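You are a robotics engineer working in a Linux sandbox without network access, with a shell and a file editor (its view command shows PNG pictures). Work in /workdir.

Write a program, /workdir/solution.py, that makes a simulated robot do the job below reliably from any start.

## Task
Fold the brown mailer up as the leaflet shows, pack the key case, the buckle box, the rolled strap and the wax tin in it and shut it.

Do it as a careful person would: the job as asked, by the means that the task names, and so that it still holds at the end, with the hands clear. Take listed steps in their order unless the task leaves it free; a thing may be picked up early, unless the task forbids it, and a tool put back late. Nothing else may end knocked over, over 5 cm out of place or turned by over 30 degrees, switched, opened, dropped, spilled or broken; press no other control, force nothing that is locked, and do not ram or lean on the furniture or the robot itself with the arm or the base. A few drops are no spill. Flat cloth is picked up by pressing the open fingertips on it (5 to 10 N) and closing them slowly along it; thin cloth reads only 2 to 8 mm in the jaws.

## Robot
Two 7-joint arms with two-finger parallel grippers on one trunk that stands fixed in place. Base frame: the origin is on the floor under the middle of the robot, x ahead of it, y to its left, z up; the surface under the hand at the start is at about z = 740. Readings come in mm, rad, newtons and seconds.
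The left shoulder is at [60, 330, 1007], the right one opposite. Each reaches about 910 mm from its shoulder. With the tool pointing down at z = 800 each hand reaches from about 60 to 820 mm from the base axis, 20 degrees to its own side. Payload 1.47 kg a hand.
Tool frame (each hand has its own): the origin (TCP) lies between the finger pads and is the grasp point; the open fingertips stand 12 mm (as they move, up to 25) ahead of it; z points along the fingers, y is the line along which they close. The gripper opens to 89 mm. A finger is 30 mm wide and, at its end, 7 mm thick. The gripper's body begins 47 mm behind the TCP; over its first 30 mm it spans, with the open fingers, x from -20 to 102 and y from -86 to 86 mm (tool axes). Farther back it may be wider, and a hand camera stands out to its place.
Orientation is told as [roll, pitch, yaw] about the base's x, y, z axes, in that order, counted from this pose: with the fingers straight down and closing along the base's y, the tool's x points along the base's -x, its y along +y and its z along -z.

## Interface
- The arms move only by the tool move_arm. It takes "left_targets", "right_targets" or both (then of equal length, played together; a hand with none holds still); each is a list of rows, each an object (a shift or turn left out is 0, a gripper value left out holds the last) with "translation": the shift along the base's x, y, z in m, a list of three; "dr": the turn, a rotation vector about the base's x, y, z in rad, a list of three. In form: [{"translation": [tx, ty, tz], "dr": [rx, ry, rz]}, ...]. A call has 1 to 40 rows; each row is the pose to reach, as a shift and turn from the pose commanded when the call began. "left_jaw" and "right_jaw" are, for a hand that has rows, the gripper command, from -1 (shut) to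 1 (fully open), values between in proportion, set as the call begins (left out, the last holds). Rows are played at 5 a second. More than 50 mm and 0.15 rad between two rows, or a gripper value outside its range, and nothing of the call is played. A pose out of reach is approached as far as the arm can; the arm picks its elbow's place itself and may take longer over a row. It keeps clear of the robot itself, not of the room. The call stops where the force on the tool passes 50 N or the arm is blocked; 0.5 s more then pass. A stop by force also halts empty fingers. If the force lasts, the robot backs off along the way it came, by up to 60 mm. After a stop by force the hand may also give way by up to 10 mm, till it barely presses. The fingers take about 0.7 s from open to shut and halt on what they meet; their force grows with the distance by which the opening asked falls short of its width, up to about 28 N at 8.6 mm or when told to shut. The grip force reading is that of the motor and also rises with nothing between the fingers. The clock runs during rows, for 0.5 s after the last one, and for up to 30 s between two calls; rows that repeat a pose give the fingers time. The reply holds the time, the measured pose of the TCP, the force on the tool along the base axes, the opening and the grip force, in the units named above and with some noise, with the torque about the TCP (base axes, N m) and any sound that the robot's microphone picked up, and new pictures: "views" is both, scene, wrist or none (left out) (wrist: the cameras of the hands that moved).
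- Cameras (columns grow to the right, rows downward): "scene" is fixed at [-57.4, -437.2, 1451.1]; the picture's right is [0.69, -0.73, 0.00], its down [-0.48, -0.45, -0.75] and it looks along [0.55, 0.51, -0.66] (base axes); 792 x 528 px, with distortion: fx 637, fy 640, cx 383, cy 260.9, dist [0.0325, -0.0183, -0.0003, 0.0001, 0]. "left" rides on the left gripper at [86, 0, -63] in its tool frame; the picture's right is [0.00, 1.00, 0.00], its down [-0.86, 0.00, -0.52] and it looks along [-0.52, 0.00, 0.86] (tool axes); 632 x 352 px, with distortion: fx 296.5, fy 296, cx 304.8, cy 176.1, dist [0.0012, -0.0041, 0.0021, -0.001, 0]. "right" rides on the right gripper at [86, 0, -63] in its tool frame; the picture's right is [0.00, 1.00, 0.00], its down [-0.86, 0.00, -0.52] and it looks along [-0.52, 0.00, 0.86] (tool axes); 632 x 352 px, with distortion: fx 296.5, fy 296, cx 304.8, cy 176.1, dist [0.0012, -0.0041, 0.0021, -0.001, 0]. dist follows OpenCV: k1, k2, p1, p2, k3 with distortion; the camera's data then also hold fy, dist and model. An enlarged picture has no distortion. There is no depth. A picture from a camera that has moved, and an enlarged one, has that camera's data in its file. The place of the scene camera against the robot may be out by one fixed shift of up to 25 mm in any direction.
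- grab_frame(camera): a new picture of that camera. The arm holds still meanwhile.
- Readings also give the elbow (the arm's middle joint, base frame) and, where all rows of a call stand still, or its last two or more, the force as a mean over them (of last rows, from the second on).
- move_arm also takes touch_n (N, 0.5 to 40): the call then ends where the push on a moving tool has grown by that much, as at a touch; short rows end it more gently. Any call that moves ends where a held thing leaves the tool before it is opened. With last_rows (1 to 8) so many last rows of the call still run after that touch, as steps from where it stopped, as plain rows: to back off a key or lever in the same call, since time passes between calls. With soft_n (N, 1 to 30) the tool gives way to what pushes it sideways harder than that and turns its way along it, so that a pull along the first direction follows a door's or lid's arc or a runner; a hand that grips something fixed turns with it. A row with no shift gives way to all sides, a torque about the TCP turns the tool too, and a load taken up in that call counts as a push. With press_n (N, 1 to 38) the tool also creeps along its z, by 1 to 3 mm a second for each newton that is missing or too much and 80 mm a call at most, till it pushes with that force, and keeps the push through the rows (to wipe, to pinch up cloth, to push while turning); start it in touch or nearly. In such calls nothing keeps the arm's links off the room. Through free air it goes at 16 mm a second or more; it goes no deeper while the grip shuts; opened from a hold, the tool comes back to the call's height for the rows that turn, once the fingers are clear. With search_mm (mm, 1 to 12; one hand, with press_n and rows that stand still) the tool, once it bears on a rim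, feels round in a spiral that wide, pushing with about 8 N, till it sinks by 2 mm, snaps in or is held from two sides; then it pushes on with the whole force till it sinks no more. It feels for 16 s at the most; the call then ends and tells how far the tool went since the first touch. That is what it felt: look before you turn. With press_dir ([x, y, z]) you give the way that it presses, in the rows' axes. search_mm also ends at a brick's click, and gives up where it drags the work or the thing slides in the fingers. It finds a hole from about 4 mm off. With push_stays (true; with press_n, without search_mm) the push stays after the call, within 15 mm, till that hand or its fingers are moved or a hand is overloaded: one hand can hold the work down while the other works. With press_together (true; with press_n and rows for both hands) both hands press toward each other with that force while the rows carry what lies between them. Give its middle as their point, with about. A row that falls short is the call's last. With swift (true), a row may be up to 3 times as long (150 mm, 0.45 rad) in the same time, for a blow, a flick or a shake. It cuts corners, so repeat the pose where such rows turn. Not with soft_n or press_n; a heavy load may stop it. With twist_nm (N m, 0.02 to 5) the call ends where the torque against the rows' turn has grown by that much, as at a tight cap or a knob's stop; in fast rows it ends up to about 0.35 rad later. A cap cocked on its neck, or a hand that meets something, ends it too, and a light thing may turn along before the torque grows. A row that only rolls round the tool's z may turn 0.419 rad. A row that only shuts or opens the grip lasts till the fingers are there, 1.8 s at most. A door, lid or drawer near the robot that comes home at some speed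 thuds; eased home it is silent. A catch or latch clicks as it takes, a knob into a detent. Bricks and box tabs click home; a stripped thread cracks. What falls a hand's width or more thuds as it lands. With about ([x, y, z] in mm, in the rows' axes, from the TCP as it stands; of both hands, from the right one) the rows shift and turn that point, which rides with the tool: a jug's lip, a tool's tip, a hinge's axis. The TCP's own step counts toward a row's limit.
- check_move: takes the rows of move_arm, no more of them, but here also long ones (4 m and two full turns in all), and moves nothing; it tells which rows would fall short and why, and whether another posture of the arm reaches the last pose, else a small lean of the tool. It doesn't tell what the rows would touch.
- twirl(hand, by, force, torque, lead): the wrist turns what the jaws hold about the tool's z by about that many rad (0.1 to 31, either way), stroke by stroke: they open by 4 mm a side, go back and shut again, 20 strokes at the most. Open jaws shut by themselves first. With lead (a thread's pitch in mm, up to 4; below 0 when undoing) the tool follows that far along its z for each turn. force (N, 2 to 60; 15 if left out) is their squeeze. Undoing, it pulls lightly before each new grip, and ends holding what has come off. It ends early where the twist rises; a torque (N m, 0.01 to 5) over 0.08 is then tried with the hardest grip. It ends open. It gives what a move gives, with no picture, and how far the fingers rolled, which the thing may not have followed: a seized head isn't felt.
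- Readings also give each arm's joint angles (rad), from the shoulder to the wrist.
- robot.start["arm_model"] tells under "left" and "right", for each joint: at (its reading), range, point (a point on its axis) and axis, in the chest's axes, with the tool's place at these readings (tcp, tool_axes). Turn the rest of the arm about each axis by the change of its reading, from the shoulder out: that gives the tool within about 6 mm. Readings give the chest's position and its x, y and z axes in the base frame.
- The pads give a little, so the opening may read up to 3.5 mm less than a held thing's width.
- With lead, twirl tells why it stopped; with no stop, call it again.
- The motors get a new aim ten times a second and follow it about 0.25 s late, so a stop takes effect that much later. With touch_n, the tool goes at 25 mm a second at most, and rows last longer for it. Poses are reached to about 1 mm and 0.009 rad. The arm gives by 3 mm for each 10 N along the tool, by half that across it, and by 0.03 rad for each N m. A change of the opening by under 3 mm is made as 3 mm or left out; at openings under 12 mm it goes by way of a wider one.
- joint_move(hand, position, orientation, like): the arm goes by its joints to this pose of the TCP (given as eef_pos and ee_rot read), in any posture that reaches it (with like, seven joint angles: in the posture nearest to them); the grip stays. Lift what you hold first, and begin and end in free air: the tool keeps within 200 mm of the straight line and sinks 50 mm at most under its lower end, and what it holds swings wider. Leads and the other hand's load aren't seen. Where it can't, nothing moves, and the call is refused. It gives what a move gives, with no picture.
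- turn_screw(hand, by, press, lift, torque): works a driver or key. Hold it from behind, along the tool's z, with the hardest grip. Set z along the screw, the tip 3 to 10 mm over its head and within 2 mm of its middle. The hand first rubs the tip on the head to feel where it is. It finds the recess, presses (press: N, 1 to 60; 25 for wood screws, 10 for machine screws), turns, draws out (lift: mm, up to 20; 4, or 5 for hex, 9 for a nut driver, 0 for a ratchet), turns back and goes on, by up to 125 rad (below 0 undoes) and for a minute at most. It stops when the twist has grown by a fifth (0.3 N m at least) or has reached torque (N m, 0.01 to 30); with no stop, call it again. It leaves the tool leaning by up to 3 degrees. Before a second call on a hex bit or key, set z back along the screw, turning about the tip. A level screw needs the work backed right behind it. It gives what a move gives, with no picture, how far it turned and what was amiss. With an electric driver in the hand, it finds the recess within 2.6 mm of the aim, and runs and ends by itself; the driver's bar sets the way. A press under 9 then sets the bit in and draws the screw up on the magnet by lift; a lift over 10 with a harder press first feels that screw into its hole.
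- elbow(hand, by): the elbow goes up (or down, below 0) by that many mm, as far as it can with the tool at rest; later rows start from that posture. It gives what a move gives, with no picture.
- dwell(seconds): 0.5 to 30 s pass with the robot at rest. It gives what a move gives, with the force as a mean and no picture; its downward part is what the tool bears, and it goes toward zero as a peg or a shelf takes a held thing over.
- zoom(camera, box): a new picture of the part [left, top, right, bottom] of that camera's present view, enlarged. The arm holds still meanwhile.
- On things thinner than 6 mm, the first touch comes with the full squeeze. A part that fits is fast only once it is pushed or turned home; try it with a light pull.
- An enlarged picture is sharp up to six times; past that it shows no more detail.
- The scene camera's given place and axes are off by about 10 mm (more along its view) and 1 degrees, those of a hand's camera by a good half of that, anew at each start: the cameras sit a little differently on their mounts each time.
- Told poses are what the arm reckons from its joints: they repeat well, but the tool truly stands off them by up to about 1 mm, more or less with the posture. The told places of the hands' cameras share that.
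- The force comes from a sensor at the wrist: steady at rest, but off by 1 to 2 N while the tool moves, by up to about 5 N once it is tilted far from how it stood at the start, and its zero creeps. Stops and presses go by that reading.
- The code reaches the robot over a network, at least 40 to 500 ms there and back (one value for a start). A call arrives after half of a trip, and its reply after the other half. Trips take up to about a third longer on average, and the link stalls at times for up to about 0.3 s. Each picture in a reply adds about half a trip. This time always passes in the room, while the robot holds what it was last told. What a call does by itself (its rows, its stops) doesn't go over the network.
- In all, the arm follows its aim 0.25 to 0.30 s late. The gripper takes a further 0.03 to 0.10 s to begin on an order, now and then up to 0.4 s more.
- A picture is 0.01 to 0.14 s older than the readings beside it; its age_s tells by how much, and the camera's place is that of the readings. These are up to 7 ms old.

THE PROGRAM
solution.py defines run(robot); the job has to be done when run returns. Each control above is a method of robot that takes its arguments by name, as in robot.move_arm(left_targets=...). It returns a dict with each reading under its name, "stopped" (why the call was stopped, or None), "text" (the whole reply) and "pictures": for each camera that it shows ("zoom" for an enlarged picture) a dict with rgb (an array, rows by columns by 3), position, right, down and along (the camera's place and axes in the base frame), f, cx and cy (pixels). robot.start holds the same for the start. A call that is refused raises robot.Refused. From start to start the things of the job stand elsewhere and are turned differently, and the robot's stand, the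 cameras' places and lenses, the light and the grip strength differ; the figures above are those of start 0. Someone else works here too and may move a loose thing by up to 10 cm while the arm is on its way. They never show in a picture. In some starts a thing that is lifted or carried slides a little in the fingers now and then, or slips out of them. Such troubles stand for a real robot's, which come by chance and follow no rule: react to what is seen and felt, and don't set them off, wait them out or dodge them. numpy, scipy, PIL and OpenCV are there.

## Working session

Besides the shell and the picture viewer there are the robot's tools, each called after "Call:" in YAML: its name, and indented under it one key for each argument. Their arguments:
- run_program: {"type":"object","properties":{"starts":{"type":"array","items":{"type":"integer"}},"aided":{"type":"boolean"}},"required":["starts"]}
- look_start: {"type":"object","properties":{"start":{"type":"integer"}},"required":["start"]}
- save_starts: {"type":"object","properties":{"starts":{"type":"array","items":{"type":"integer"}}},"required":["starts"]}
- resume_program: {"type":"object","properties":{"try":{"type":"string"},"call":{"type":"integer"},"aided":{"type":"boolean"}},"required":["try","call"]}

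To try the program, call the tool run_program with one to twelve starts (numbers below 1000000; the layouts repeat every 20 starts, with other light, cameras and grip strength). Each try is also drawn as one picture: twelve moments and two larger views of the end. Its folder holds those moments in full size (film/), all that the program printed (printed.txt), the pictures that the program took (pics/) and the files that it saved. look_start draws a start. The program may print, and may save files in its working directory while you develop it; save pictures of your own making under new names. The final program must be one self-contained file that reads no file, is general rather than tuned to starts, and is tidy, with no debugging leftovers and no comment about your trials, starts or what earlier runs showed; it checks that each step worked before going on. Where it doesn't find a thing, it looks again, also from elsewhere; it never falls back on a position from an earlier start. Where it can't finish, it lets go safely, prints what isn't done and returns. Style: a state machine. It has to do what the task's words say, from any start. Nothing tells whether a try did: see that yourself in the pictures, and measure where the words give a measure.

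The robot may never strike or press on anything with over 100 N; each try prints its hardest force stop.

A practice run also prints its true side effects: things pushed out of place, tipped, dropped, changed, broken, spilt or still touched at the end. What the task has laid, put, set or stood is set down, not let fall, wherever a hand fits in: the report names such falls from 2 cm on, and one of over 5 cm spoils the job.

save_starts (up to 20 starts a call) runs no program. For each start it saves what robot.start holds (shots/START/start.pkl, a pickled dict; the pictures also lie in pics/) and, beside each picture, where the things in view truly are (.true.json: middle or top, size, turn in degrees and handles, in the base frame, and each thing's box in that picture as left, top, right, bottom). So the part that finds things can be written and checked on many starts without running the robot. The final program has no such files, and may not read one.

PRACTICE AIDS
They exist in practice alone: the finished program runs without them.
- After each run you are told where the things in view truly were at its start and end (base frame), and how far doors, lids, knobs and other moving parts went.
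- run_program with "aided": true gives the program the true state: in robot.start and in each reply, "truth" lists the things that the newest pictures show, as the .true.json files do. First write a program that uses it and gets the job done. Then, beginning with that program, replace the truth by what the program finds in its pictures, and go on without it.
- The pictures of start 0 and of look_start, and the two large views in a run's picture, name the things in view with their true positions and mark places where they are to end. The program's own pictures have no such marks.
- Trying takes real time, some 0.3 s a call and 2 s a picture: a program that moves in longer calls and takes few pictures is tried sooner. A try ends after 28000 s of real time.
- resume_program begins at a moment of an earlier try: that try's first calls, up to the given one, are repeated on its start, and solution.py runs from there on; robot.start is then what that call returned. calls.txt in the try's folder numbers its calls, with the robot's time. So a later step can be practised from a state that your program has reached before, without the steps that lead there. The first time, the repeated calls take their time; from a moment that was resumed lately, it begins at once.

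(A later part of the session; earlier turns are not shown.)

```bash
cd /workdir && cat src/d_poses.py src/e_job.py src/f_main.py
```

```text
# ---------------------------------------------------------------- where the hands go
# Tool poses in the mailer's frame. `angle` is that of the crease being folded.

PRY_OPENING = 60


def lowest(pose):
    """The height of the lowest corner of the closed fingertips."""
    return pose([(a * x, b * y, tip_reach(0) - z) for a in (1, -1) for b in (1, -1)
                 for x, y, z in ((15.5, 7, 0), (8.5, 13, 8))])[:, 2].min()


def standing(x, y, towards, tilt, camera):
    """Closed fingers that stand on the flat card."""
    pose = fingers(vec(x, y, 0), lean(towards, tilt), camera)
    return pose + Z * (CARD - lowest(pose))


def touching(panel, point, back, camera):
    """Closed fingers whose tips touch the outside of a panel at a point of the blank."""
    pose = fingers(panel(point), back, camera)
    across = pose.R[:, :2]
    return pose - across @ (vec(15.5, 8) * np.tanh(3 * panel.R[:, 2] @ across))


def above(pose, height=130):
    return pose + Z * max(0, height - pose.p[2])


def post(side):
    """From where a hand's camera sees the whole mailer."""
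    return viewing(vec(20, 0, 20), lean(vec(-0.15, side, 0), 40), side * Y, 440)


def in_notch(side, gap, height):
    """Closed fingers in one of two opposite notches of the flat blank."""
    return fingers(vec(side * (80.5 + gap), side * (166.5 + gap), height), Z, X)


def on_floor(side):
    return standing(-3, side * 50, side * Y, 20, side * Y)


def at_wing_edge(angle, radius=171, under=0, tilt=6):
    """One finger at the far edge of the left wing, which lifts the lid and the back wall, or `under` mm past it."""
    slant = turn(Z, np.degrees(np.arctan(0.355 * max(cos(angle), 0))))
    point = vec(64 + radius * cos(angle) + 1.5 * sin(angle), 116, 1.5 + radius * sin(angle) - 1.5 * cos(angle))
    back = turn(X, -np.interp(angle, [20, 70], [0, 15])) @ lean(slant @ X, tilt)
    return fingers(point - back * under, back, slant @ Y, PRY_OPENING, slant @ X)


def behind_lid(angle):
    return at_wing_edge(angle, 170, np.interp(angle, [20, 100], [22, 16]), np.interp(angle, [40, 90, 150], [15, 6, 14]))


def at_front_edge(angle, radius=62, under=0, tilt=7):
    """One finger at the free edge of the front wall, or `under` mm past it."""
    wall = vec(-cos(angle), 0, sin(angle))
    point = vec(-64, 62, 1.5) + wall * radius - 1.5 * vec(sin(angle), 0, cos(angle))
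    back = turn(X, np.interp(angle, [30, 90], [0, 10])) @ lean(-X, tilt)
    return fingers(point - (back if angle < 90 + tilt else wall) * under, back, -Y, PRY_OPENING, -X)


def on_front_wall(angle):
    return touching(folded("front", {"front": angle}), vec(-117, 62, 0), turn(X, 10) @ lean(-X, 20), -Y)


def on_ear(side, wall, wall_angle, angle, radius=42, gap=0):
    ear, back = f"{HAND[side]} {wall} ear", wall == "back"
    panel = folded(ear, {wall: wall_angle, ear: angle})
    out = turn(Z, side * back * np.interp(angle, [-20, 40, 130], [-20, 0, 32])) @ (side * Y)
    point = vec(76 if back else -82, side * (100 + radius), -gap)
    pose = touching(panel, point, lean(out, 33), out)
    pose.p[2] = fingers(panel(point), lean(out, 33), out).p[2]
    return pose + Z * max(0, 7 - lowest(pose))


def over_ear(side, wall, angle, gap=0):
    """Closed fingers on the upper edge of an ear that is folded in; pressing it down draws its wall upright."""
    ear, way = f"{HAND[side]} {wall} ear", 1 if wall == "back" else -1
    point = folded(ear, {wall: angle, ear: 84})(vec(way * (117.5 + gap), side * 142.5, 1.5))
    return fingers(point, lean(-X, 18), side * Y) + Z * (2.5 if wall == "back" else 4)


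def at_side_edge(side, angle):
    """Closed fingers at the front edge of a side flap."""
    return fingers(vec(-75.5, side * (103 + 102 * cos(angle)), 102 * sin(angle)), Z, X)


def across_side(side, out, height, tilt=0, opening=0, finger=None, pitch=17):
    """Fingers that close across a side wall."""
    return fingers(vec(-30, side * out, height), turn(X, -side * tilt) @ lean(-X, pitch), X, opening, finger)


def under_side(side, angle, radius=113):
    return across_side(side, 107 + radius * cos(angle) + 9 * sin(angle), 1.5 + radius * sin(angle) - 9 * cos(angle),
                       35, 0, -side * Y, np.interp(angle, [20, 70], [0, 17]))


def rolling(side, angle, opening, tilt, outer=86):
    """Open fingers, the inner one on the inner wall, which has been rolled over by `angle`."""
    name, half = HAND[side], (angle + 90 - outer) / 2
    panel = folded(name + " inner", {name + " outer": outer, name + " top": half, name + " inner": half})
    R, normal = across_side(side, 0, 0, tilt).R, panel.R[:, 2]
    inward = R[:, 1] * np.sign(R[:, 1] @ (-side * Y))
    point = panel(vec(0, side * 219, -15.5 * abs(R[:, 0] @ normal) - max(0, 7 * inward @ normal)))
    return across_side(side, side * point[1], point[2], tilt, opening, -side * Y)


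def on_good(good):
    """The grip on a thing, in its own frame; it leans away from the lid the more, the nearer the thing goes to it."""
    pitch = np.interp(good.spot[0], [-10, 27], [0, 17])
    return fingers(vec(0, 0, good.grip + 15.5 * sin(pitch)), lean(-X, pitch), -X, good.width)


def beside_good(good, y, height):
    """Fingers that push a thing along the box's floor, when its middle is at `y`."""
    x, pitch = max(good.spot[0], -16), np.interp(good.spot[0], [-16, 15], [0, 12])
    y -= np.sign(good.pushed) * (good.width / 2 + 15.5)
    return fingers(vec(x, y, height + 15 * sin(pitch)), lean(-X, pitch), Y, 16)


def lid_panel(name, lid, angle=0):
    return folded(name, {name: angle, "back": 89.6, "lid": lid})


def on_wing(side, angle, lid=0, tilt=2, out=0):
    back = X * cos(tilt) + side * Y * sin(tilt)
    return lid_panel(HAND[side] + " wing", lid, angle) @ fingers(vec(213, side * 125, 1.5) + back * out, back, -side * Y)


def on_lid(angle, radius, y, gap=0):
    back = lean(X, np.interp(angle, [45, 70], [15, 0]))
    return touching(lid_panel("lid", angle), vec(127 + radius, y, -gap), back, -Y)


def behind_box(gap=0):
    return fingers(vec(80.5 + gap, -25, 42), turn(X, -33) @ lean(X, 12), X, 56)


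def on_tuck(lid, angle, out=0):
    """Fingers that pinch the tuck from its right end."""
    return lid_panel("tuck", lid, angle) @ fingers(vec(293, -62 - out, 1.5), -Y, -X)


def astride_tuck(lid, angle, radius, opening=54):
    """Open fingers astride the tuck's crease: one tip on the tuck at `radius`, the other on the lid."""
    extra = CARD / 2 * np.tan(np.radians(angle / 2))
    along = np.sqrt(opening ** 2 - ((radius + extra) * sin(angle)) ** 2) - (radius + extra) * cos(angle) - extra
    front = lid_panel("tuck", lid, angle)(vec(252 + radius, -25, 0))
    rear = lid_panel("lid", lid)(vec(252 - along, -25, 0))
    return fingers((front + rear) / 2, np.cross(rear - front, Y), -Y, opening)


# Where the mailer is worked on: the place wished for (x, y, yaw), how readily it yields below and above that, the
# points that sweep the table on the way there, those that need free room there and those that must be over the table.
Station = namedtuple("Station", "place below above sweeps needs on_table")


def station(place, below, above, panels, hands, on_table):
    sweeps = np.vstack([RIMS[name][0] for name in PANELS if any(word in name for word in panels)])
    hands, on_table = (np.array([(x, y, 0) for x, y in points], float) for points in (hands, on_table))
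    return Station(vec(*place), vec(*below), vec(*above), sweeps, np.vstack([sweeps, hands]), on_table)


FOR_WALLS = station((440, 205, 18), (6, 14, 2), (20, 12, 2), PANELS, [(265, 130), (250, 160)], [(-130, 45), (-130, 80)])
FOR_SIDES = station((470, 210, 18), (8, 10, 1.5), (8, 6, 1.5), ("floor", "outer", "inner"),
                    both_sides([(-50, 255), (-10, 255)]), both_sides([(-85, 205)]))
FOR_LID = station((500, 150, 22), (8, 6, 1), (6, 6, 1), ("floor",), both_sides([(210, 60)]), both_sides([(-64, 103)]))

# ---------------------------------------------------------------- the job


class Job:
    """A state machine: the first state whose aim is not met is the one that runs.

    Each state looks before it touches anything. If the mailer is not as the last state should have left it, or
    something does not feel right, the hands withdraw, the mailer is measured anew and the states take it from there.
    """

    TRIES = 4

    def __init__(self, robot):
        self.robot, self.arms = robot, Arms(robot)
        self.mounts = {name: np.zeros(6) for name in HAND.values()}
        self.mailer = self.room = None
        self.places = {}  # the place chosen for each station
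        self.unseen = {}  # the former angle of each crease that was folded since the last look
        self.goods, self.packed, self.held = {}, set(), None
        self.board = vec(470, -210)
        self.checked = set()

    def states(self):
        """name: (what it does, whether its aim is met)"""
        def over(least, *creases):
            return self.mailer is not None and all(self.mailer.angles[name] > least for name in creases)

        def at(station):
            place = self.places.get(id(station))
            return place is not None and (abs(self.mailer.place - place) < (25, 25, 5)).all()

        formed, winged = over(85, "left inner", "right inner"), over(80, "left wing", "right wing") and over(30, "lid")
        states = {
            "survey the table": (self.survey, self.room is not None),
            "place the blank": (self.drag, at(FOR_WALLS) or over(6, "back")),
            "raise the back wall": (self.back_wall, over(60, "back")),
            "raise the front wall": (self.front_wall, over(75, "front")),
            "place it for the sides": (partial(self.shift, FOR_SIDES), at(FOR_SIDES) or formed)}
        for side, name in HAND.items():
            states[f"fold the {name} ears in"] = partial(self.ears, side), over(60, name + " front ear", name + " back ear")
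        for side, name in HAND.items():
            states[f"lift the {name} side"] = partial(self.lift_side, side), over(10, name + " outer")
            states[f"roll the {name} side in"] = partial(self.roll_side, side), over(85, name + " inner")
        states["place it for packing"] = partial(self.shift, FOR_LID), at(FOR_LID) or winged
        for name in GOODS:
            states[f"pack the {name}"] = partial(self.pack, name), name in self.packed
        states.update({
            "check the goods": (self.check_goods, "goods" in self.checked),
            "fold the wings in": (self.wings, winged),
            "fold the tuck": (self.crease_tuck, over(35, "tuck")),
            "shut the lid": (self.shut, over(85, "lid")),
            "check the box": (self.check_box, "box" in self.checked)})
        return states

    def undone(self):
        return [name for name, (_, met) in self.states().items() if not met]

    def run(self):
        tries, lost = Counter(), False
        while (undone := self.undone()) and max(tries.values(), default=0) < self.TRIES:
            state = "recover" if lost else undone[0]
            try:
                (self.recover if lost else self.states()[state][0])()
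                tries[state] += state in self.undone()
                lost = False
            except (Trouble, self.robot.Refused) as trouble:
                print(f"{state}: {trouble}")
                tries[state] += 1
                lost = True
        if undone:
            self.withdraw()
            print("Not done: " + ", ".join(undone))

    # ------------------------------------------------------------ looking

    def view(self, name):
        picture = self.robot.grab_frame(camera=name)["pictures"][name]
        return View(name, picture, self.mounts.get(name, np.zeros(6)))

    def views(self):
        return [self.view(name) for name in self.mounts]

    def adopt(self, mailer):
        self.mailer = mailer
        self.arms.reframe(mailer.frame)

    def expect(self, angles):
        """Notes how creases should now stand; the next look checks it."""
        self.unseen = {**{name: self.mailer.angles[name] for name in angles}, **self.unseen}
        self.mailer = self.mailer.changed(angles)

    def look(self):
        """Measures the mailer from where the hands are, and checks that it has the shape expected."""
        views = self.views()
        mailer, unsure = fit(self.mailer, views)
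        if unsure > 2 or mailer.misfit(views) > 0.04:
            raise Trouble("the mailer is not as expected")
        for name, former in self.unseen.items():
            if mailer.changed({name: former}).overlap(views) > mailer.overlap(views) + 300:
                raise Trouble(f"the {name} crease did not fold")
        self.unseen = {}
        self.adopt(mailer)

    def look_from(self, side, pose):
        self.arms.swing_to(side, pose, pose)
        self.arms.dwell(0.5)
        return self.view(HAND[side])

    def survey(self):
        """Finds the blank, sets the hands' cameras true on its outline and maps the free table."""
        scene = [self.view("scene")]
        middle = find_blank(scene + self.views()).frame(vec(60, 0, 0))
        self.arms.reframe(level_pose(np.clip(middle[0], 440, 520), np.clip(middle[1], 150, 240), TABLE, 15))
        views = [self.look_from(side, post(side)) for side in HAND]
        for side in HAND:
            views.append(self.look_from(side, viewing(np.zeros(3), lean(side * Y, 12), X, 400)))
            views.append(self.look_from(side, viewing(np.zeros(3), lean(side * Y, 8), -side * Y, 440)))
            self.arms.swing_to(side, post(side), post(side))
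        mounts = dict(self.mounts)
        mailer, unsure = fit(find_blank(views[:2]), views, mounts, (14, 12, 5, 2))
        if unsure > 2 or mailer.misfit(views) > 0.04:
            raise Trouble("the blank was not found")
        self.mounts, self.room = mounts, Room(views, mailer)
        self.adopt(mailer)

    def measure(self):
        """Measures the mailer's place and shape anew, from both posts."""
        views = [self.look_from(side, post(side)) for side in HAND]
        mailer = max((search(self.mailer.moved(self.mailer.place + (x, y, 0)), views, 16)
                      for x, y in ((0, 0), (70, 0), (-70, 0), (0, 70), (0, -70))), key=lambda m: m.overlap(views))
        for _ in range(2):
            for name in PANELS:
                if name in self.unseen:
                    now = mailer.angles[name]
                    mailer = max((mailer.changed({name: angle}) for angle in (now, *np.arange(-20, 96, 4))),
                                 key=lambda m: m.overlap(views) + 60 * (m.angles[name] == now))
            mailer = search(mailer, views, 4)
        mailer, unsure = fit(mailer, views)
        if unsure > 2 or mailer.misfit(views) > 0.08:
            raise Trouble("the mailer was not found")
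        self.unseen = {}
        self.adopt(mailer)

    def withdraw(self):
        """Lets go and takes both hands up and out to their sides."""
        arms = self.arms
        for side in HAND:
            arms.settle(side)
        if self.held:
< truncated lines 321-510 >
..., 35)]}, step=15, hold=1)
        arms.move({side: rolling(side, 0, 60, 35)}, {side: 60}, hold=1)
        arms.move({side: [rolling(side, a, 60, np.interp(a, [0, 85], [35, 30])) for a in sweep(0, 85, 5)]}, hold=2)
        if self.mailer.angles[HAND[-side] + " inner"] < 85:
            self.square_walls(-side)
        for angle, opening, tilt in ((108, 53, 20), (125, 46, 12), (140, 40, 6), (150, 34, 0)):
            arms.move({side: rolling(side, angle, opening, tilt, 85)}, {side: opening}, step=4, hold=3)
        arms.move({side: across_side(side, 93, 25)}, {side: 26}, step=2, hold=3)
        for out, height in ((96, 26), (98, 28), (99.5, 30), (99.5, 32)):
            arms.move({side: across_side(side, out, height)}, {side: 0}, step=1, hold=6)
            if arms.opening(side) < 11:
                break
        arms.move({side: across_side(side, 99.5, 23)}, step=2, hold=8)
        if not 7 < arms.opening(side) < 11:
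            raise Trouble(f"the {name} wall is {arms.opening(side):.1f} mm thick")
        top = across_side(side, 98, 72.5)
        arms.move({side: across_side(side, 99.5, 26)}, {side: 30}, hold=2)
        arms.move({side: top + Z * 16}, step=15, hold=1)
        arms.move({side: top + Z * 14}, {side: 0}, hold=1)
        arms.press(side, top, -Z * 22)
        arms.dwell(2)
        arms.move({side: [top, top + Z * 5, top + Z * 60]}, step=20)
        arms.move({-side: [arms.pose(-side) + Z * height for height in (0, 8, 90)]}, step=20)
        self.mailer = self.mailer.changed({"front": 88.5, "back": 88.5, name + " front ear": 90, name + " back ear": 90})

    def square_walls(self, side):
        """Draws the front and back walls upright by the ears of one side, so that the other side can roll over."""
        arms = self.arms
        arms.move({side: [on_floor(side) + Z * height for height in (0, 5, 85)]}, step=25)
        for wall, first, force in (("front", 84, 3), ("back", 70, 6)):
            tip = partial(over_ear, side, wall)
            arms.move({side: [tip(first, 25), tip(first, 3)]}, step=25, hold=1)
            arms.move({side: [arms.bearing(side, tip(a), -Z * np.interp(a - first, [0, 4], [0, force]))
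                              for a in sweep(first, 87.5, 1.5)]}, hold=3)
            if wall == "front":
                arms.move({side: [tip(88, 3), tip(88, 30)]}, step=15)

    # ------------------------------------------------------------ packing

    def find_goods(self, name):
        """Looks down on the board, and on its surroundings if need be, until this thing is found."""
        near = self.goods[name].p[:2] if name in self.goods else self.board
        for shift in ((0, 0), (110, 0), (-110, 0), (0, 170), (0, -120)):
            spot = np.clip(near + shift, (330, -350), (640, 120))
            view = self.look_from(RIGHT, self.arms.frame.inverse() @ viewing(vec(*spot, TABLE), lean(-X, 8), -X, 380))
            found = {other: find_good(GOODS[other], view, spot) for other in GOODS if other not in self.packed}
            self.goods.update({other: pose for other, pose in found.items() if pose})
            if found[name]:
                return
        raise Trouble(f"the {name} is not to be seen")

    def grip_yaw(self, name):
        """The thing's yaw, of those that it looks the same at, that suits the wrist and leaves the fingers room."""
        good, pose = GOODS[name], self.goods[name]
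        best = np.degrees(np.arctan2(pose.p[1] + 330, pose.p[0] - 60)) - 112
        if good.length != good.width:
            return best + (pose.yaw - best + 90) % 180 - 90
        others = [self.goods[other](corners(GOODS[other])).mean(0) for other in self.goods.keys() - self.packed - {name}]
        tips = both_sides([(0, good.width / 2 + 18)])

        def room(yaw):
            ends = level_pose(*pose.p, yaw)([(x, y, 10) for x, y in tips])
            return min([60, *(np.linalg.norm(ends - other, axis=1).min() for other in others)]) + yaw / 100

        return max(best + np.arange(-75, 76, 15), key=room)

    def pick(self, name):
        """Grips a thing and lifts it a little. Returns its place in the mailer's frame (x, y, z, yaw)."""
        arms, good, grip = self.arms, GOODS[name], on_good(GOODS[name])

        def place():
            return vec(*arms.frame.inverse()(self.goods[name].p), self.grip_yaw(name) - arms.frame.yaw)

        for attempt in range(3):
            if attempt or name not in self.goods:
                self.find_goods(name)
            pose = level_pose(*place()) @ grip
            arms.swing_to(RIGHT, pose + Z * 130, pose)
            views = []
            for height in (90, 32):
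                arms.move({RIGHT: level_pose(*place()) @ grip + Z * height}, {RIGHT: good.width + 20}, hold=2)
                views.append(self.view("right"))
                pose, share = fit_good(good, views, self.goods[name])
                if share < 0.7:
                    break
                self.goods[name] = pose
            else:
                break
        else:
            raise Trouble(f"the {name} is not where it was seen")
        pose = level_pose(*place()) @ grip
        arms.move({RIGHT: pose + Z * 28}, hold=1)
        arms.move({RIGHT: pose}, step=5, hold=1, touch_n=6)
        if arms.pose(RIGHT).p[2] > pose.p[2] + 6:
            raise Trouble(f"the fingers came down on the {name}")
        arms.grip([RIGHT], good.width - 4, good.width + 3)
        self.held = name
        self.carry([pose + Z * 30], 10)
        return place()

    def carry(self, way, step):
        self.arms.move({RIGHT: way}, step=step, hold=2, carrying=True)
        name = self.held
        if self.arms.opening(RIGHT) < GOODS[name].width - 4:
            self.held = None
            del self.goods[name]
            self.board = tool_pose(self.arms.last, RIGHT).p[:2]
            raise Trouble(f"the {name} slipped out")

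    def set_down(self, depth):
        """Lowers what is held until it touches, by `depth` at the most, and lets go of it."""
        arms = self.arms
        arms.move({RIGHT: arms.aim[RIGHT] - Z * depth}, step=max(1.5, depth / 30), touch_n=3, carrying=True)
        rest = arms.pose(RIGHT) + Z * 0.5
        arms.move({RIGHT: rest}, {RIGHT: GOODS[self.held].width + 5}, hold=3)
        self.held = None
        arms.move({RIGHT: [rest + Z * 25, rest + Z * 90]}, step=15)

    def pack(self, name):
        arms, good, grip = self.arms, GOODS[name], on_good(GOODS[name])
        aside = Pose((-30, -215, 150), arms.aim[RIGHT].R)
        arms.move({RIGHT: [above(arms.aim[RIGHT]), aside], LEFT: above(arms.aim[LEFT])})
        if np.linalg.norm(arms.aim[LEFT].p - post(LEFT).p) > 30:
            arms.move({LEFT: Pose((-30, 270, 200), arms.aim[LEFT].R)})
            arms.swing_to(LEFT, post(LEFT), post(LEFT))
        start = self.pick(name)
        x, y, yaw = good.spot
        wait = vec(min(x, 0), -200, 80, yaw)
        self.carry([level_pose(*(start + (wait - start) * part + vec(0, 0, 30 * (1 - part), 0))) @ grip
                    for part in sweep(0, 1, 0.25)], 25)
        self.look()
        self.carry([level_pose(x, y, 84, yaw) @ grip], 25)
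        held, share = fit_good(good, [self.view("right")], arms.frame @ arms.pose(RIGHT) @ grip.inverse(), (4, 0, 4, 0))
        slide = (arms.frame.inverse()(held.p) - vec(x, y, 84)) * (share > 0.5)
        self.carry([level_pose(*(vec(x, y, height) - slide), yaw) @ grip for height in (84, CARD + 10)], 25)
        self.set_down(16)
        self.goods[name] = arms.frame @ level_pose(x, y, CARD, yaw)
        self.packed.add(name)
        if good.pushed:
            self.push(good)
            self.goods[name] = arms.frame @ level_pose(x, good.pushed, CARD, yaw)

    def push(self, good):
        """Pushes a thing towards the side of the box."""
        arms, way, high = self.arms, np.sign(good.pushed), vec(-30, 0, 130)
        start = partial(beside_good, good, good.spot[1] - way * 6)
        arms.move({RIGHT: [Pose(high, arms.aim[RIGHT].R), Pose(high, start(0).R), start(32)]}, {RIGHT: 16}, hold=1)
        arms.move({RIGHT: start(6)}, step=4, touch_n=5)
        arms.move({RIGHT: beside_good(good, good.pushed, 6)}, step=4, hold=2)
        arms.move({RIGHT: [beside_good(good, good.pushed - way * 5, height) for height in (6, 100)]}, step=25)

    def check_goods(self):
        """Looks into the box: each thing must lie on its floor, clear of where the wings and the tuck go."""
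        arms = self.arms
        over = fingers(vec(-12, 12, 125), Z, Y)
        arms.move({RIGHT: [Pose((-30, 0, 135), arms.aim[RIGHT].R), Pose((-30, 0, 135), over.R), over]}, {RIGHT: 0}, hold=2)
        view = self.view("right")
        for name, good in GOODS.items():
            pose, share = fit_good(good, [view], self.goods[name], (8, 8, 0, 8))
            if share < 0.6:
                self.packed.remove(name)
                del self.goods[name]
        if len(self.packed) == len(GOODS):
            self.checked.add("goods")

    # ------------------------------------------------------------ shutting

    def wings(self):
        """Folds both wings, steers them into the box and presses the lid down far enough to keep them there."""
        arms = self.arms
        self.approach({side: on_wing(side, 0, 0, 15, 50) for side in HAND}, {LEFT: 26, RIGHT: 26})
        arms.move({side: on_wing(side, 0, 0, 15) for side in HAND}, step=20, hold=1)
        arms.grip(HAND, 1.5, 5)
        self.expect({"lid": 51, "left wing": 88, "right wing": 88})
        arms.move({side: [on_wing(side, a, 0, 15) for a in sweep(0, 100, 5)] for side in HAND}, hold=2)
        for side in HAND:
            arms.open(side, 12)
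            arms.move({side: on_wing(side, 100)}, hold=1)
            arms.grip([side], 1.5, 5)
        arms.move({side: [on_wing(side, 100, a) - Z * min(1, a / 6) for a in sweep(0, 45, 3)] for side in HAND}, hold=2)
        arms.move({side: [on_wing(side, a, 45) - Z for a in sweep(100, 91, 3)] for side in HAND}, hold=1)
        for side in HAND:
            clear = on_wing(side, 90, 45, 2, 28)
            arms.move({side: on_wing(side, 91, 45)}, {side: 14}, hold=3)
            arms.move({side: [clear, clear + side * Y * 70, fingers(vec(-10, side * 190, 170), Z, X)]}, step=15, hold=1)
            if side == LEFT:
                over = on_lid(42, 95, 30, 35)
                arms.move({LEFT: [over + vec(0, 130, 20), over, on_lid(42, 95, 30, 5)]}, {LEFT: 0}, step=20)
                arms.move({LEFT: [on_lid(a, 95, 30) for a in (43, 45)]}, step=3, hold=2)
        arms.move({LEFT: [on_lid(a, 67 / sin(a), 30) for a in sweep(45, 72, 1.5)]}, hold=5)
        arms.move({LEFT: [on_lid(a, 67 / sin(a), 30) for a in sweep(72, 42, 3)] + [on_lid(42, 100, 30, 35)]}, hold=2)

    def brace(self, right):
        """Sets the left hand against the back of the box, while the right one goes to a pose beside it."""
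        arms = self.arms
        if np.linalg.norm(arms.aim[LEFT].p - behind_box().p) > 10:
            arms.move({LEFT: Pose(behind_box(30).p + Z * 120, arms.aim[LEFT].R)}, {LEFT: 56})
            arms.swing_to(LEFT, behind_box(25) + Z * 110, behind_box())
            arms.swing_to(RIGHT, *right)
            self.look()
            arms.move({LEFT: [behind_box(12) + Z * 60, behind_box(12)]}, step=20, hold=1)
            arms.move({LEFT: behind_box(-3)}, step=3, hold=2)
            self.adopt(self.mailer.moved((*self.mailer.frame(-3 * X)[:2], self.mailer.place[2])))
        else:
            arms.swing_to(RIGHT, *right)
            self.look()

    def braced(self, force):
        return self.arms.bearing(LEFT, behind_box(), -X * force)

    def crease_tuck(self):
        """Pinches the tuck and twists it over, pushing it towards the lid so that the lid stays where it is."""
        arms, lid = self.arms, 46

        def pinch(angle, force):
            return arms.bearing(RIGHT, on_tuck(lid, angle), force * vec(sin(lid), 0, -cos(lid)))

        self.brace((on_tuck(lid, 0, 130), on_tuck(lid, 45)))
        arms.move({RIGHT: [on_tuck(lid, 0, 45), on_tuck(lid, 0)]}, {RIGHT: 50}, step=15, hold=1)
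        arms.grip([RIGHT], 1.5, 5)
        self.expect({"tuck": 52})
        arms.move({RIGHT: pinch(0, 6), LEFT: self.braced(6 * sin(lid))}, step=2, hold=3)
        arms.move({RIGHT: [pinch(a, 6) for a in sweep(0, 96, 3)]}, hold=3)
        arms.dwell(3)
        back = [(a, np.interp(a, [52, 75], [0, 6])) for a in sweep(96, 52, 4)]
        arms.move({RIGHT: [pinch(a, force) for a, force in back],
                   LEFT: [self.braced(force * sin(lid)) for _, force in back]}, hold=2)
        arms.move({RIGHT: on_tuck(lid, 52)}, {RIGHT: 24}, hold=4)
        arms.move({RIGHT: [on_tuck(lid, 52, 45), on_tuck(lid, 52, 130)]}, step=20)
        self.mailer = self.mailer.changed({"lid": lid})

    def shut(self):
        """Bends the tuck under, steers it in behind the front wall and presses the lid home."""
        arms = self.arms
        keys = np.array([(44, 50, 44, 0), (52, 66, 43, 1), (55, 85, 41, 3), (56, 112, 38, 4.5), (63, 112, 36, 4.5),
                         (71, 104, 33, 4), (75, 101, 29, 4)])  # lid, tuck, radius of the fingertip on the tuck, force
        first = astride_tuck(*keys[0, :3])
        self.brace((first + vec(0, -150, 60), astride_tuck(58, 90, 40)))
        arms.move({RIGHT: [first + Z * 40, first + Z * 5]}, {RIGHT: 54}, step=25)
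        self.expect({"lid": 90, "tuck": 89})
        for start, end in zip(keys, keys[1:]):
            way = [start + (end - start) * part for part in sweep(0, 1, 3 / (abs(end - start) @ (2, 1, 0, 0)))]
            arms.move({RIGHT: [arms.bearing(RIGHT, astride_tuck(lid, tuck, radius),
                                            force * lid_panel("tuck", lid, tuck).R[:, 2])
                               for lid, tuck, radius, force in way],
                       LEFT: [self.braced(max(0, -force * cos(lid + tuck) - 2)) for lid, tuck, _, force in way]}, hold=2)
        last = lid_panel("lid", keys[-1, 0]).inverse() @ astride_tuck(*keys[-1, :3])
        rear = last(vec(0, 27 * np.sign(last.R[0, 1]), tip_reach(54)))
        way = [fingers(lid_panel("lid", lid)(rear), lean(X, tilt), -Y, 54, X) for lid, tilt in ((75, 0), (76, 10), (83, 8))]
        arms.move({LEFT: [behind_box(10), behind_box(10) + Z * 90, behind_box(10) + vec(-60, 240, 120)]}, step=25)
        arms.move({RIGHT: way}, step=3, hold=2)
        arms.move({RIGHT: way[-1] + Z * 60}, step=8)
        arms.move({RIGHT: [on_lid(68, 108, -20, 25), on_lid(68, 108, -20, 3)]}, {RIGHT: 0}, step=20)
        arms.move({RIGHT: [on_lid(a, 108, -20) for a in (*sweep(68, 86, 2), *sweep(86, 93, 0.5))]}, hold=4)
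        arms.move({RIGHT: [on_lid(90, 108, -20, gap) for gap in (10, 80)]}, step=15)

    def check_box(self):
        """Stands back, gives the lid time to spring open if it will, and measures it."""
        self.withdraw()
        self.arms.dwell(5)
        self.measure()
        if self.mailer.angles["lid"] > 85:
            self.checked.add("box")


def run(robot):
    Job(robot).run()
```

```bash
cd /workdir && sed -n 140,345p src/e_job.py
```

```text
        if unsure > 2 or mailer.misfit(views) > 0.08:
            raise Trouble("the mailer was not found")
        self.unseen = {}
        self.adopt(mailer)

    def withdraw(self):
        """Lets go and takes both hands up and out to their sides."""
        arms = self.arms
        for side in HAND:
            arms.settle(side)
        if self.held:
            self.set_down(arms.aim[RIGHT].p[2] - 20)
        for side in HAND:
            if 1.5 < arms.opening(side) < 25:
                arms.open(side, arms.opening(side) + 12)
        back = {side: aim - aim.R[:, 2] * 45 for side, aim in arms.aim.items() if aim.p[2] < 260}
        if back:
            arms.move(back, step=15)
            arms.move({side: [above(pose, 200), Pose((-30, side * 270, 220), pose.R)] for side, pose in back.items()})

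    def recover(self):
        if self.mailer is not None:
            self.withdraw()
            self.measure()

    def approach(self, goals, jaws):
        """Takes the hands round the outside to above their goals, looks, and lowers them there."""
        arms = self.arms
        aside = {side: vec(-30, side * 270, above(goal).p[2] + 40) for side, goal in goals.items()}
        arms.move({side: [above(arms.aim[side]), Pose(aside[side], arms.aim[side].R)] for side in goals}, jaws)
        for side, goal in goals.items():
            arms.swing_to(side, Pose(aside[side], goal.R), goal)
        arms.move({side: above(goal) for side, goal in goals.items()}, hold=1)
        self.look()
        arms.move(goals)

    # ------------------------------------------------------------ moving the mailer

    def goal_frame(self, station):
        """Chooses the mailer's place at a station, and gives the way there in its present frame."""
        place = self.places[id(station)] = self.room.choose(self.mailer.place, station)
        goal = self.mailer.frame.inverse() @ self.mailer.moved(place).frame
        return place, [Pose().towards(goal, part) for part in sweep(0, 1, 0.1)]

    def drag(self):
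        """Slides the flat blank along with a fingertip in each of two opposite notches."""
        arms = self.arms
        self.approach({side: in_notch(side, 8, 15) for side in HAND}, {LEFT: 0, RIGHT: 0})
        place, way = self.goal_frame(FOR_WALLS)
        arms.move({side: [in_notch(side, 8, 0.3), in_notch(side, 0.5, 0.3)] for side in HAND}, step=5, hold=1)
        arms.move({side: [frame @ in_notch(side, 0.5, 0.3) for frame in way] for side in HAND}, step=15, hold=1)
        self.adopt(self.mailer.moved(place))
        arms.move({side: [in_notch(side, 6, 2), in_notch(side, 6, 60)] for side in HAND}, step=20)

    def shift(self, station):
        """Slides the mailer along by its front wall."""
        arms, grip = self.arms, fingers(vec(-64.5, 30, 30), lean(-X, 1), -Y)
        self.approach({RIGHT: grip + Z * 55}, {RIGHT: 34})
        place, way = self.goal_frame(station)
        arms.move({RIGHT: grip}, step=15, hold=1)
        arms.grip([RIGHT], 1.5, 5)
        arms.move({RIGHT: [frame @ grip for frame in way]}, step=10, hold=1)
        self.adopt(self.mailer.moved(place))
        arms.open(RIGHT, 24)
        arms.move({RIGHT: grip + Z * 70})

    # ------------------------------------------------------------ folding

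    def pry(self, side, pose, inward, along, squeeze, resistance, last, ease):
        """Lifts a flat panel by the friction of a finger that is pressed against its edge.

        `pose`, `inward` and `along` give, for each angle, the finger's pose, the way it presses and the way it goes.
        """
        arms, off, extra, done = self.arms, pose(0) - inward(0) * 8, 0, 0

        def wanted(angle):
            return squeeze * np.interp(angle, [18, 40], [1, ease])

        def pushing(angle, down=0):
            force = (wanted(angle) + extra) * inward(angle) + resistance * min(angle / 15, 1) * along(angle)
            return arms.bearing(side, pose(angle), force - Z * down)

        def felt(angle):
            return (free - arms.force(side)) @ inward(angle)

        arms.move({side: [off + Z * 10, off + Z * 2]}, step=8, hold=3)
        free = arms.force(side)
        arms.move({side: [off.towards(pose(0), 0.3) - Z * 1.5, pushing(0, 2.5), pushing(0, 0.5)]}, step=4, hold=3)
        for _ in range(4):
            if abs(squeeze - felt(0)) < 0.1 * squeeze:
                break
            extra += np.clip(1.3 * (squeeze - felt(0)), -4, 5)
            arms.move({side: pushing(0, 0.5)}, step=4, hold=3)
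        for stop in (3, 7, 13, 22, 33, last):
            arms.move({side: [pushing(angle) for angle in sweep(done, stop, 1 if stop < 10 else 2)]}, hold=3)
            if felt(stop) < 1.2:
                raise Trouble("the finger slipped off the edge")
            extra, done = extra + np.clip(wanted(stop) - felt(stop), -2, 3), stop
        arms.dwell(3)

    def back_wall(self):
        """Pries the lid and the back wall up, then bends the wall past upright so that it stays."""
        arms, angle = self.arms, self.mailer.angles["back"]
        floor, flap = standing(-35, 0, vec(-1, -0.3, 0), 25, vec(0.3, 1, 0)), standing(-15, -198, -Y, 15, X)
        start = at_wing_edge(0, 180) + Z * 10 if angle < 8 else at_wing_edge(max(angle - 8, 6), 182, 0, 15)
        self.approach({LEFT: start, RIGHT: floor + Z * 14}, {LEFT: PRY_OPENING, RIGHT: 0})
        arms.press(RIGHT, floor, vec(2, 0, -28))
        self.expect({"back": 76})
        if angle < 8:
            self.pry(LEFT, at_wing_edge, lambda a: -vec(cos(a), 0.3, sin(a)), lambda a: vec(-sin(a), 0, cos(a)),
                     8.5, 1.5, 52, 0.8)
            arms.move({LEFT: [at_wing_edge(a, np.interp(a, [14, 26, 44], [180, 171, 168])) for a in sweep(52, 14, 4)]})
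        first = max(angle - 8, 10)
        arms.move({LEFT: at_wing_edge(first, 176, 22, 15)}, hold=2)
        arms.move({LEFT: [behind_lid(a) for a in sweep(first, 106, 3)]}, hold=10)
        arms.move({LEFT: [behind_lid(a) for a in sweep(106, 38, 6)]})
        arms.move({RIGHT: [floor, floor + Z * 20, floor + vec(-20, -198, 20), flap + Z * 20]}, step=30)
        arms.press(RIGHT, flap, -Z * 28)
        arms.move({LEFT: [behind_lid(a) for a in sweep(38, 138, 3.2)]}, hold=1)
        arms.dwell(5)
        arms.move({LEFT: [behind_lid(a) for a in sweep(138, 60, 6)]}, hold=1)
        arms.move({LEFT: [behind_lid(60), behind_lid(60) + vec(0, 130, 30)], RIGHT: [flap, flap + Z * 60]})

    def front_wall(self):
        """Pries the front wall up, pushes it upright and then presses it far over so that it stays."""
        arms, angle = self.arms, self.mailer.angles["front"]
        floor, flap = standing(8, 84, Y, 33, Y), standing(24, 150, Y, 25, Y)
        first = max(angle - 8, 16)

        def pushing(a, share=1):
            force = vec(np.interp(a, [0, 90, 125], [0, 4, 2]), 0, np.interp(a, [0, 90, 125], [4.5, 0, -4]))
            return arms.bearing(RIGHT, at_front_edge(a, 62, np.interp(a, [20, 100], [13, 10]), 20), share * force)

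        def pressing(a, share=1):
            way = unit(vec(sin(a), 0, cos(a) - np.interp(a, [90, 140], [0, 0.6])))
            return arms.bearing(RIGHT, on_front_wall(a), share * np.interp(a, [45, 90, 135, 152], [0, 4, 7, 14]) * way)

        start = at_front_edge(0, 70) + Z * 10 if angle < 16 else at_front_edge(first, 72, 0, 20)
        self.approach({LEFT: floor + Z * 14, RIGHT: start}, {LEFT: 0, RIGHT: PRY_OPENING})
        self.expect({"front": 89})
        if angle < 16:
            arms.press(LEFT, floor, vec(-6, 0, -30))
            self.pry(RIGHT, at_front_edge, lambda a: vec(cos(a), 0, -sin(a)), lambda a: vec(sin(a), 0, cos(a)),
                     13, 4, 48, 0.85)
            arms.move({RIGHT: [at_front_edge(a, np.interp(a, [20, 34, 48], [70, 61, 59])) for a in sweep(48, 20, 4)]})
        arms.move({RIGHT: at_front_edge(first, 68, 13, 20)}, hold=2)
        arms.move({LEFT: [floor, floor + Z * 14, flap + Z * 14]}, step=25)
        arms.press(LEFT, flap, vec(-2, 0, -30))
        arms.move({RIGHT: [pushing(a) for a in sweep(first, 105, 3)]}, hold=5)
        arms.move({RIGHT: [pushing(a, 0.3) for a in sweep(105, 50, 8)] + [pushing(50, 0) + vec(-25, 0, 45)]})
        arms.move({RIGHT: [pressing(38) + Z * 50, pressing(38) + Z * 45, pressing(38)]}, {RIGHT: 0}, step=15)
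        arms.move({RIGHT: [pressing(a) for a in (*sweep(38, 128, 4), *sweep(128, 151, 1.5))]}, hold=1)
        arms.dwell(8)
        arms.move({RIGHT: [pressing(a, 0.3) for a in sweep(151, 70, 5)]}, hold=1)
        arms.move({RIGHT: [on_front_wall(70), on_front_wall(70) + Z * 70],
                   LEFT: [flap, flap + Z * 15, flap + vec(-20, 90, 60)]})
        self.mailer = self.mailer.changed({"left front ear": -19, "right front ear": -19})

    def ears(self, side):
        """Bends each ear of one side far in, so that it springs back to about square."""
        arms, floor = self.arms, on_floor(-side)
        self.approach({side: on_ear(side, "front", 87, -38, 47, 4) + side * Y * 60, -side: floor + Z * 14},
                      {LEFT: 0, RIGHT: 0})
        arms.press(-side, floor, -Z * 25)
        for wall, wall_angle, first in (("front", 87, -38), ("back", 76, -22)):
            tip = partial(on_ear, side, wall, wall_angle)
            self.expect({f"{HAND[side]} {wall} ear": 80})
            if wall == "back":
                arms.move({side: tip(first, 47, 4) + side * Y * 75 + Z * 10}, hold=1)
            arms.move({side: tip(first, 47, 4)}, step=20)
            arms.move({side: [tip(a, np.interp(a, [0, 40], [47, 42])) for a in sweep(first, 143, 5)]}, hold=2)
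            arms.dwell(4)
            arms.move({side: [tip(a) for a in sweep(143, 55, 10)] + [tip(55) + side * Y * 85]}, hold=1)
        arms.move({-side: [floor, floor + Z * 15]})

    def lift_side(self, side):
        """Pries a side flap up until it keeps enough of a slope for a finger to get under it."""
        arms, edge = self.arms, partial(at_side_edge, side)
        floor = standing(-3, side * 55, -side * Y, 10, -side * Y)
        self.approach({side: edge(0) + vec(-8, 0, 12), -side: floor + Z * 14}, {LEFT: 0, RIGHT: 0})
        arms.press(-side, floor, vec(-3, 0, -32))
        self.expect({HAND[side] + " outer": 17})
        self.pry(side, edge, lambda a: X, lambda a: vec(0, -side * sin(a), cos(a)), 5.8, 1.7, 42, 0.9)
        arms.move({side: [arms.bearing(side, edge(a), X * np.interp(a, [18, 30], [0, 5])) for a in sweep(42, 18, 4)]
                   + [edge(18) - X * 10]})
        arms.move({side: [edge(18) - X * 10, edge(18) + vec(-10, side * 60, 0), above(under_side(side, 11, 150), 110)],
                   -side: [floor, floor + Z * 30, above(on_floor(-side))]}, step=25, hold=1)

    def roll_side(self, side):
        """Raises a side wall, rolls its inner wall over the ears and presses its tabs into the floor."""
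        arms, name, floor = self.arms, HAND[side], on_floor(-side)
        start = under_side(side, 11, 150)
        if np.linalg.norm(arms.aim[side].p - above(start, 110).p) < 10:
            self.look()
            arms.move({side: start, -side: floor + Z * 14})
        else:
            self.approach({side: start, -side: floor + Z * 14}, {LEFT: 0, RIGHT: 0})
        arms.press(-side, floor, -Z * 25)
        self.expect({name + " outer": 90, name + " top": 88, name + " inner": 92})
        arms.move({side: [under_side(side, a, np.interp(a, [40, 75], [113, 118])) for a in (11, *sweep(11, 78, 4))]
                   + [rolling(side, 0, 0, 35)]}, step=15, hold=1)
        arms.move({side: rolling(side, 0, 60, 35)}, {side: 60}, hold=1)
        arms.move({side: [rolling(side, a, 60, np.interp(a, [0, 85], [35, 30])) for a in sweep(0, 85, 5)]}, hold=2)
        if self.mailer.angles[HAND[-side] + " inner"] < 85:
            self.square_walls(-side)
        for angle, opening, tilt in ((108, 53, 20), (125, 46, 12), (140, 40, 6), (150, 34, 0)):
```

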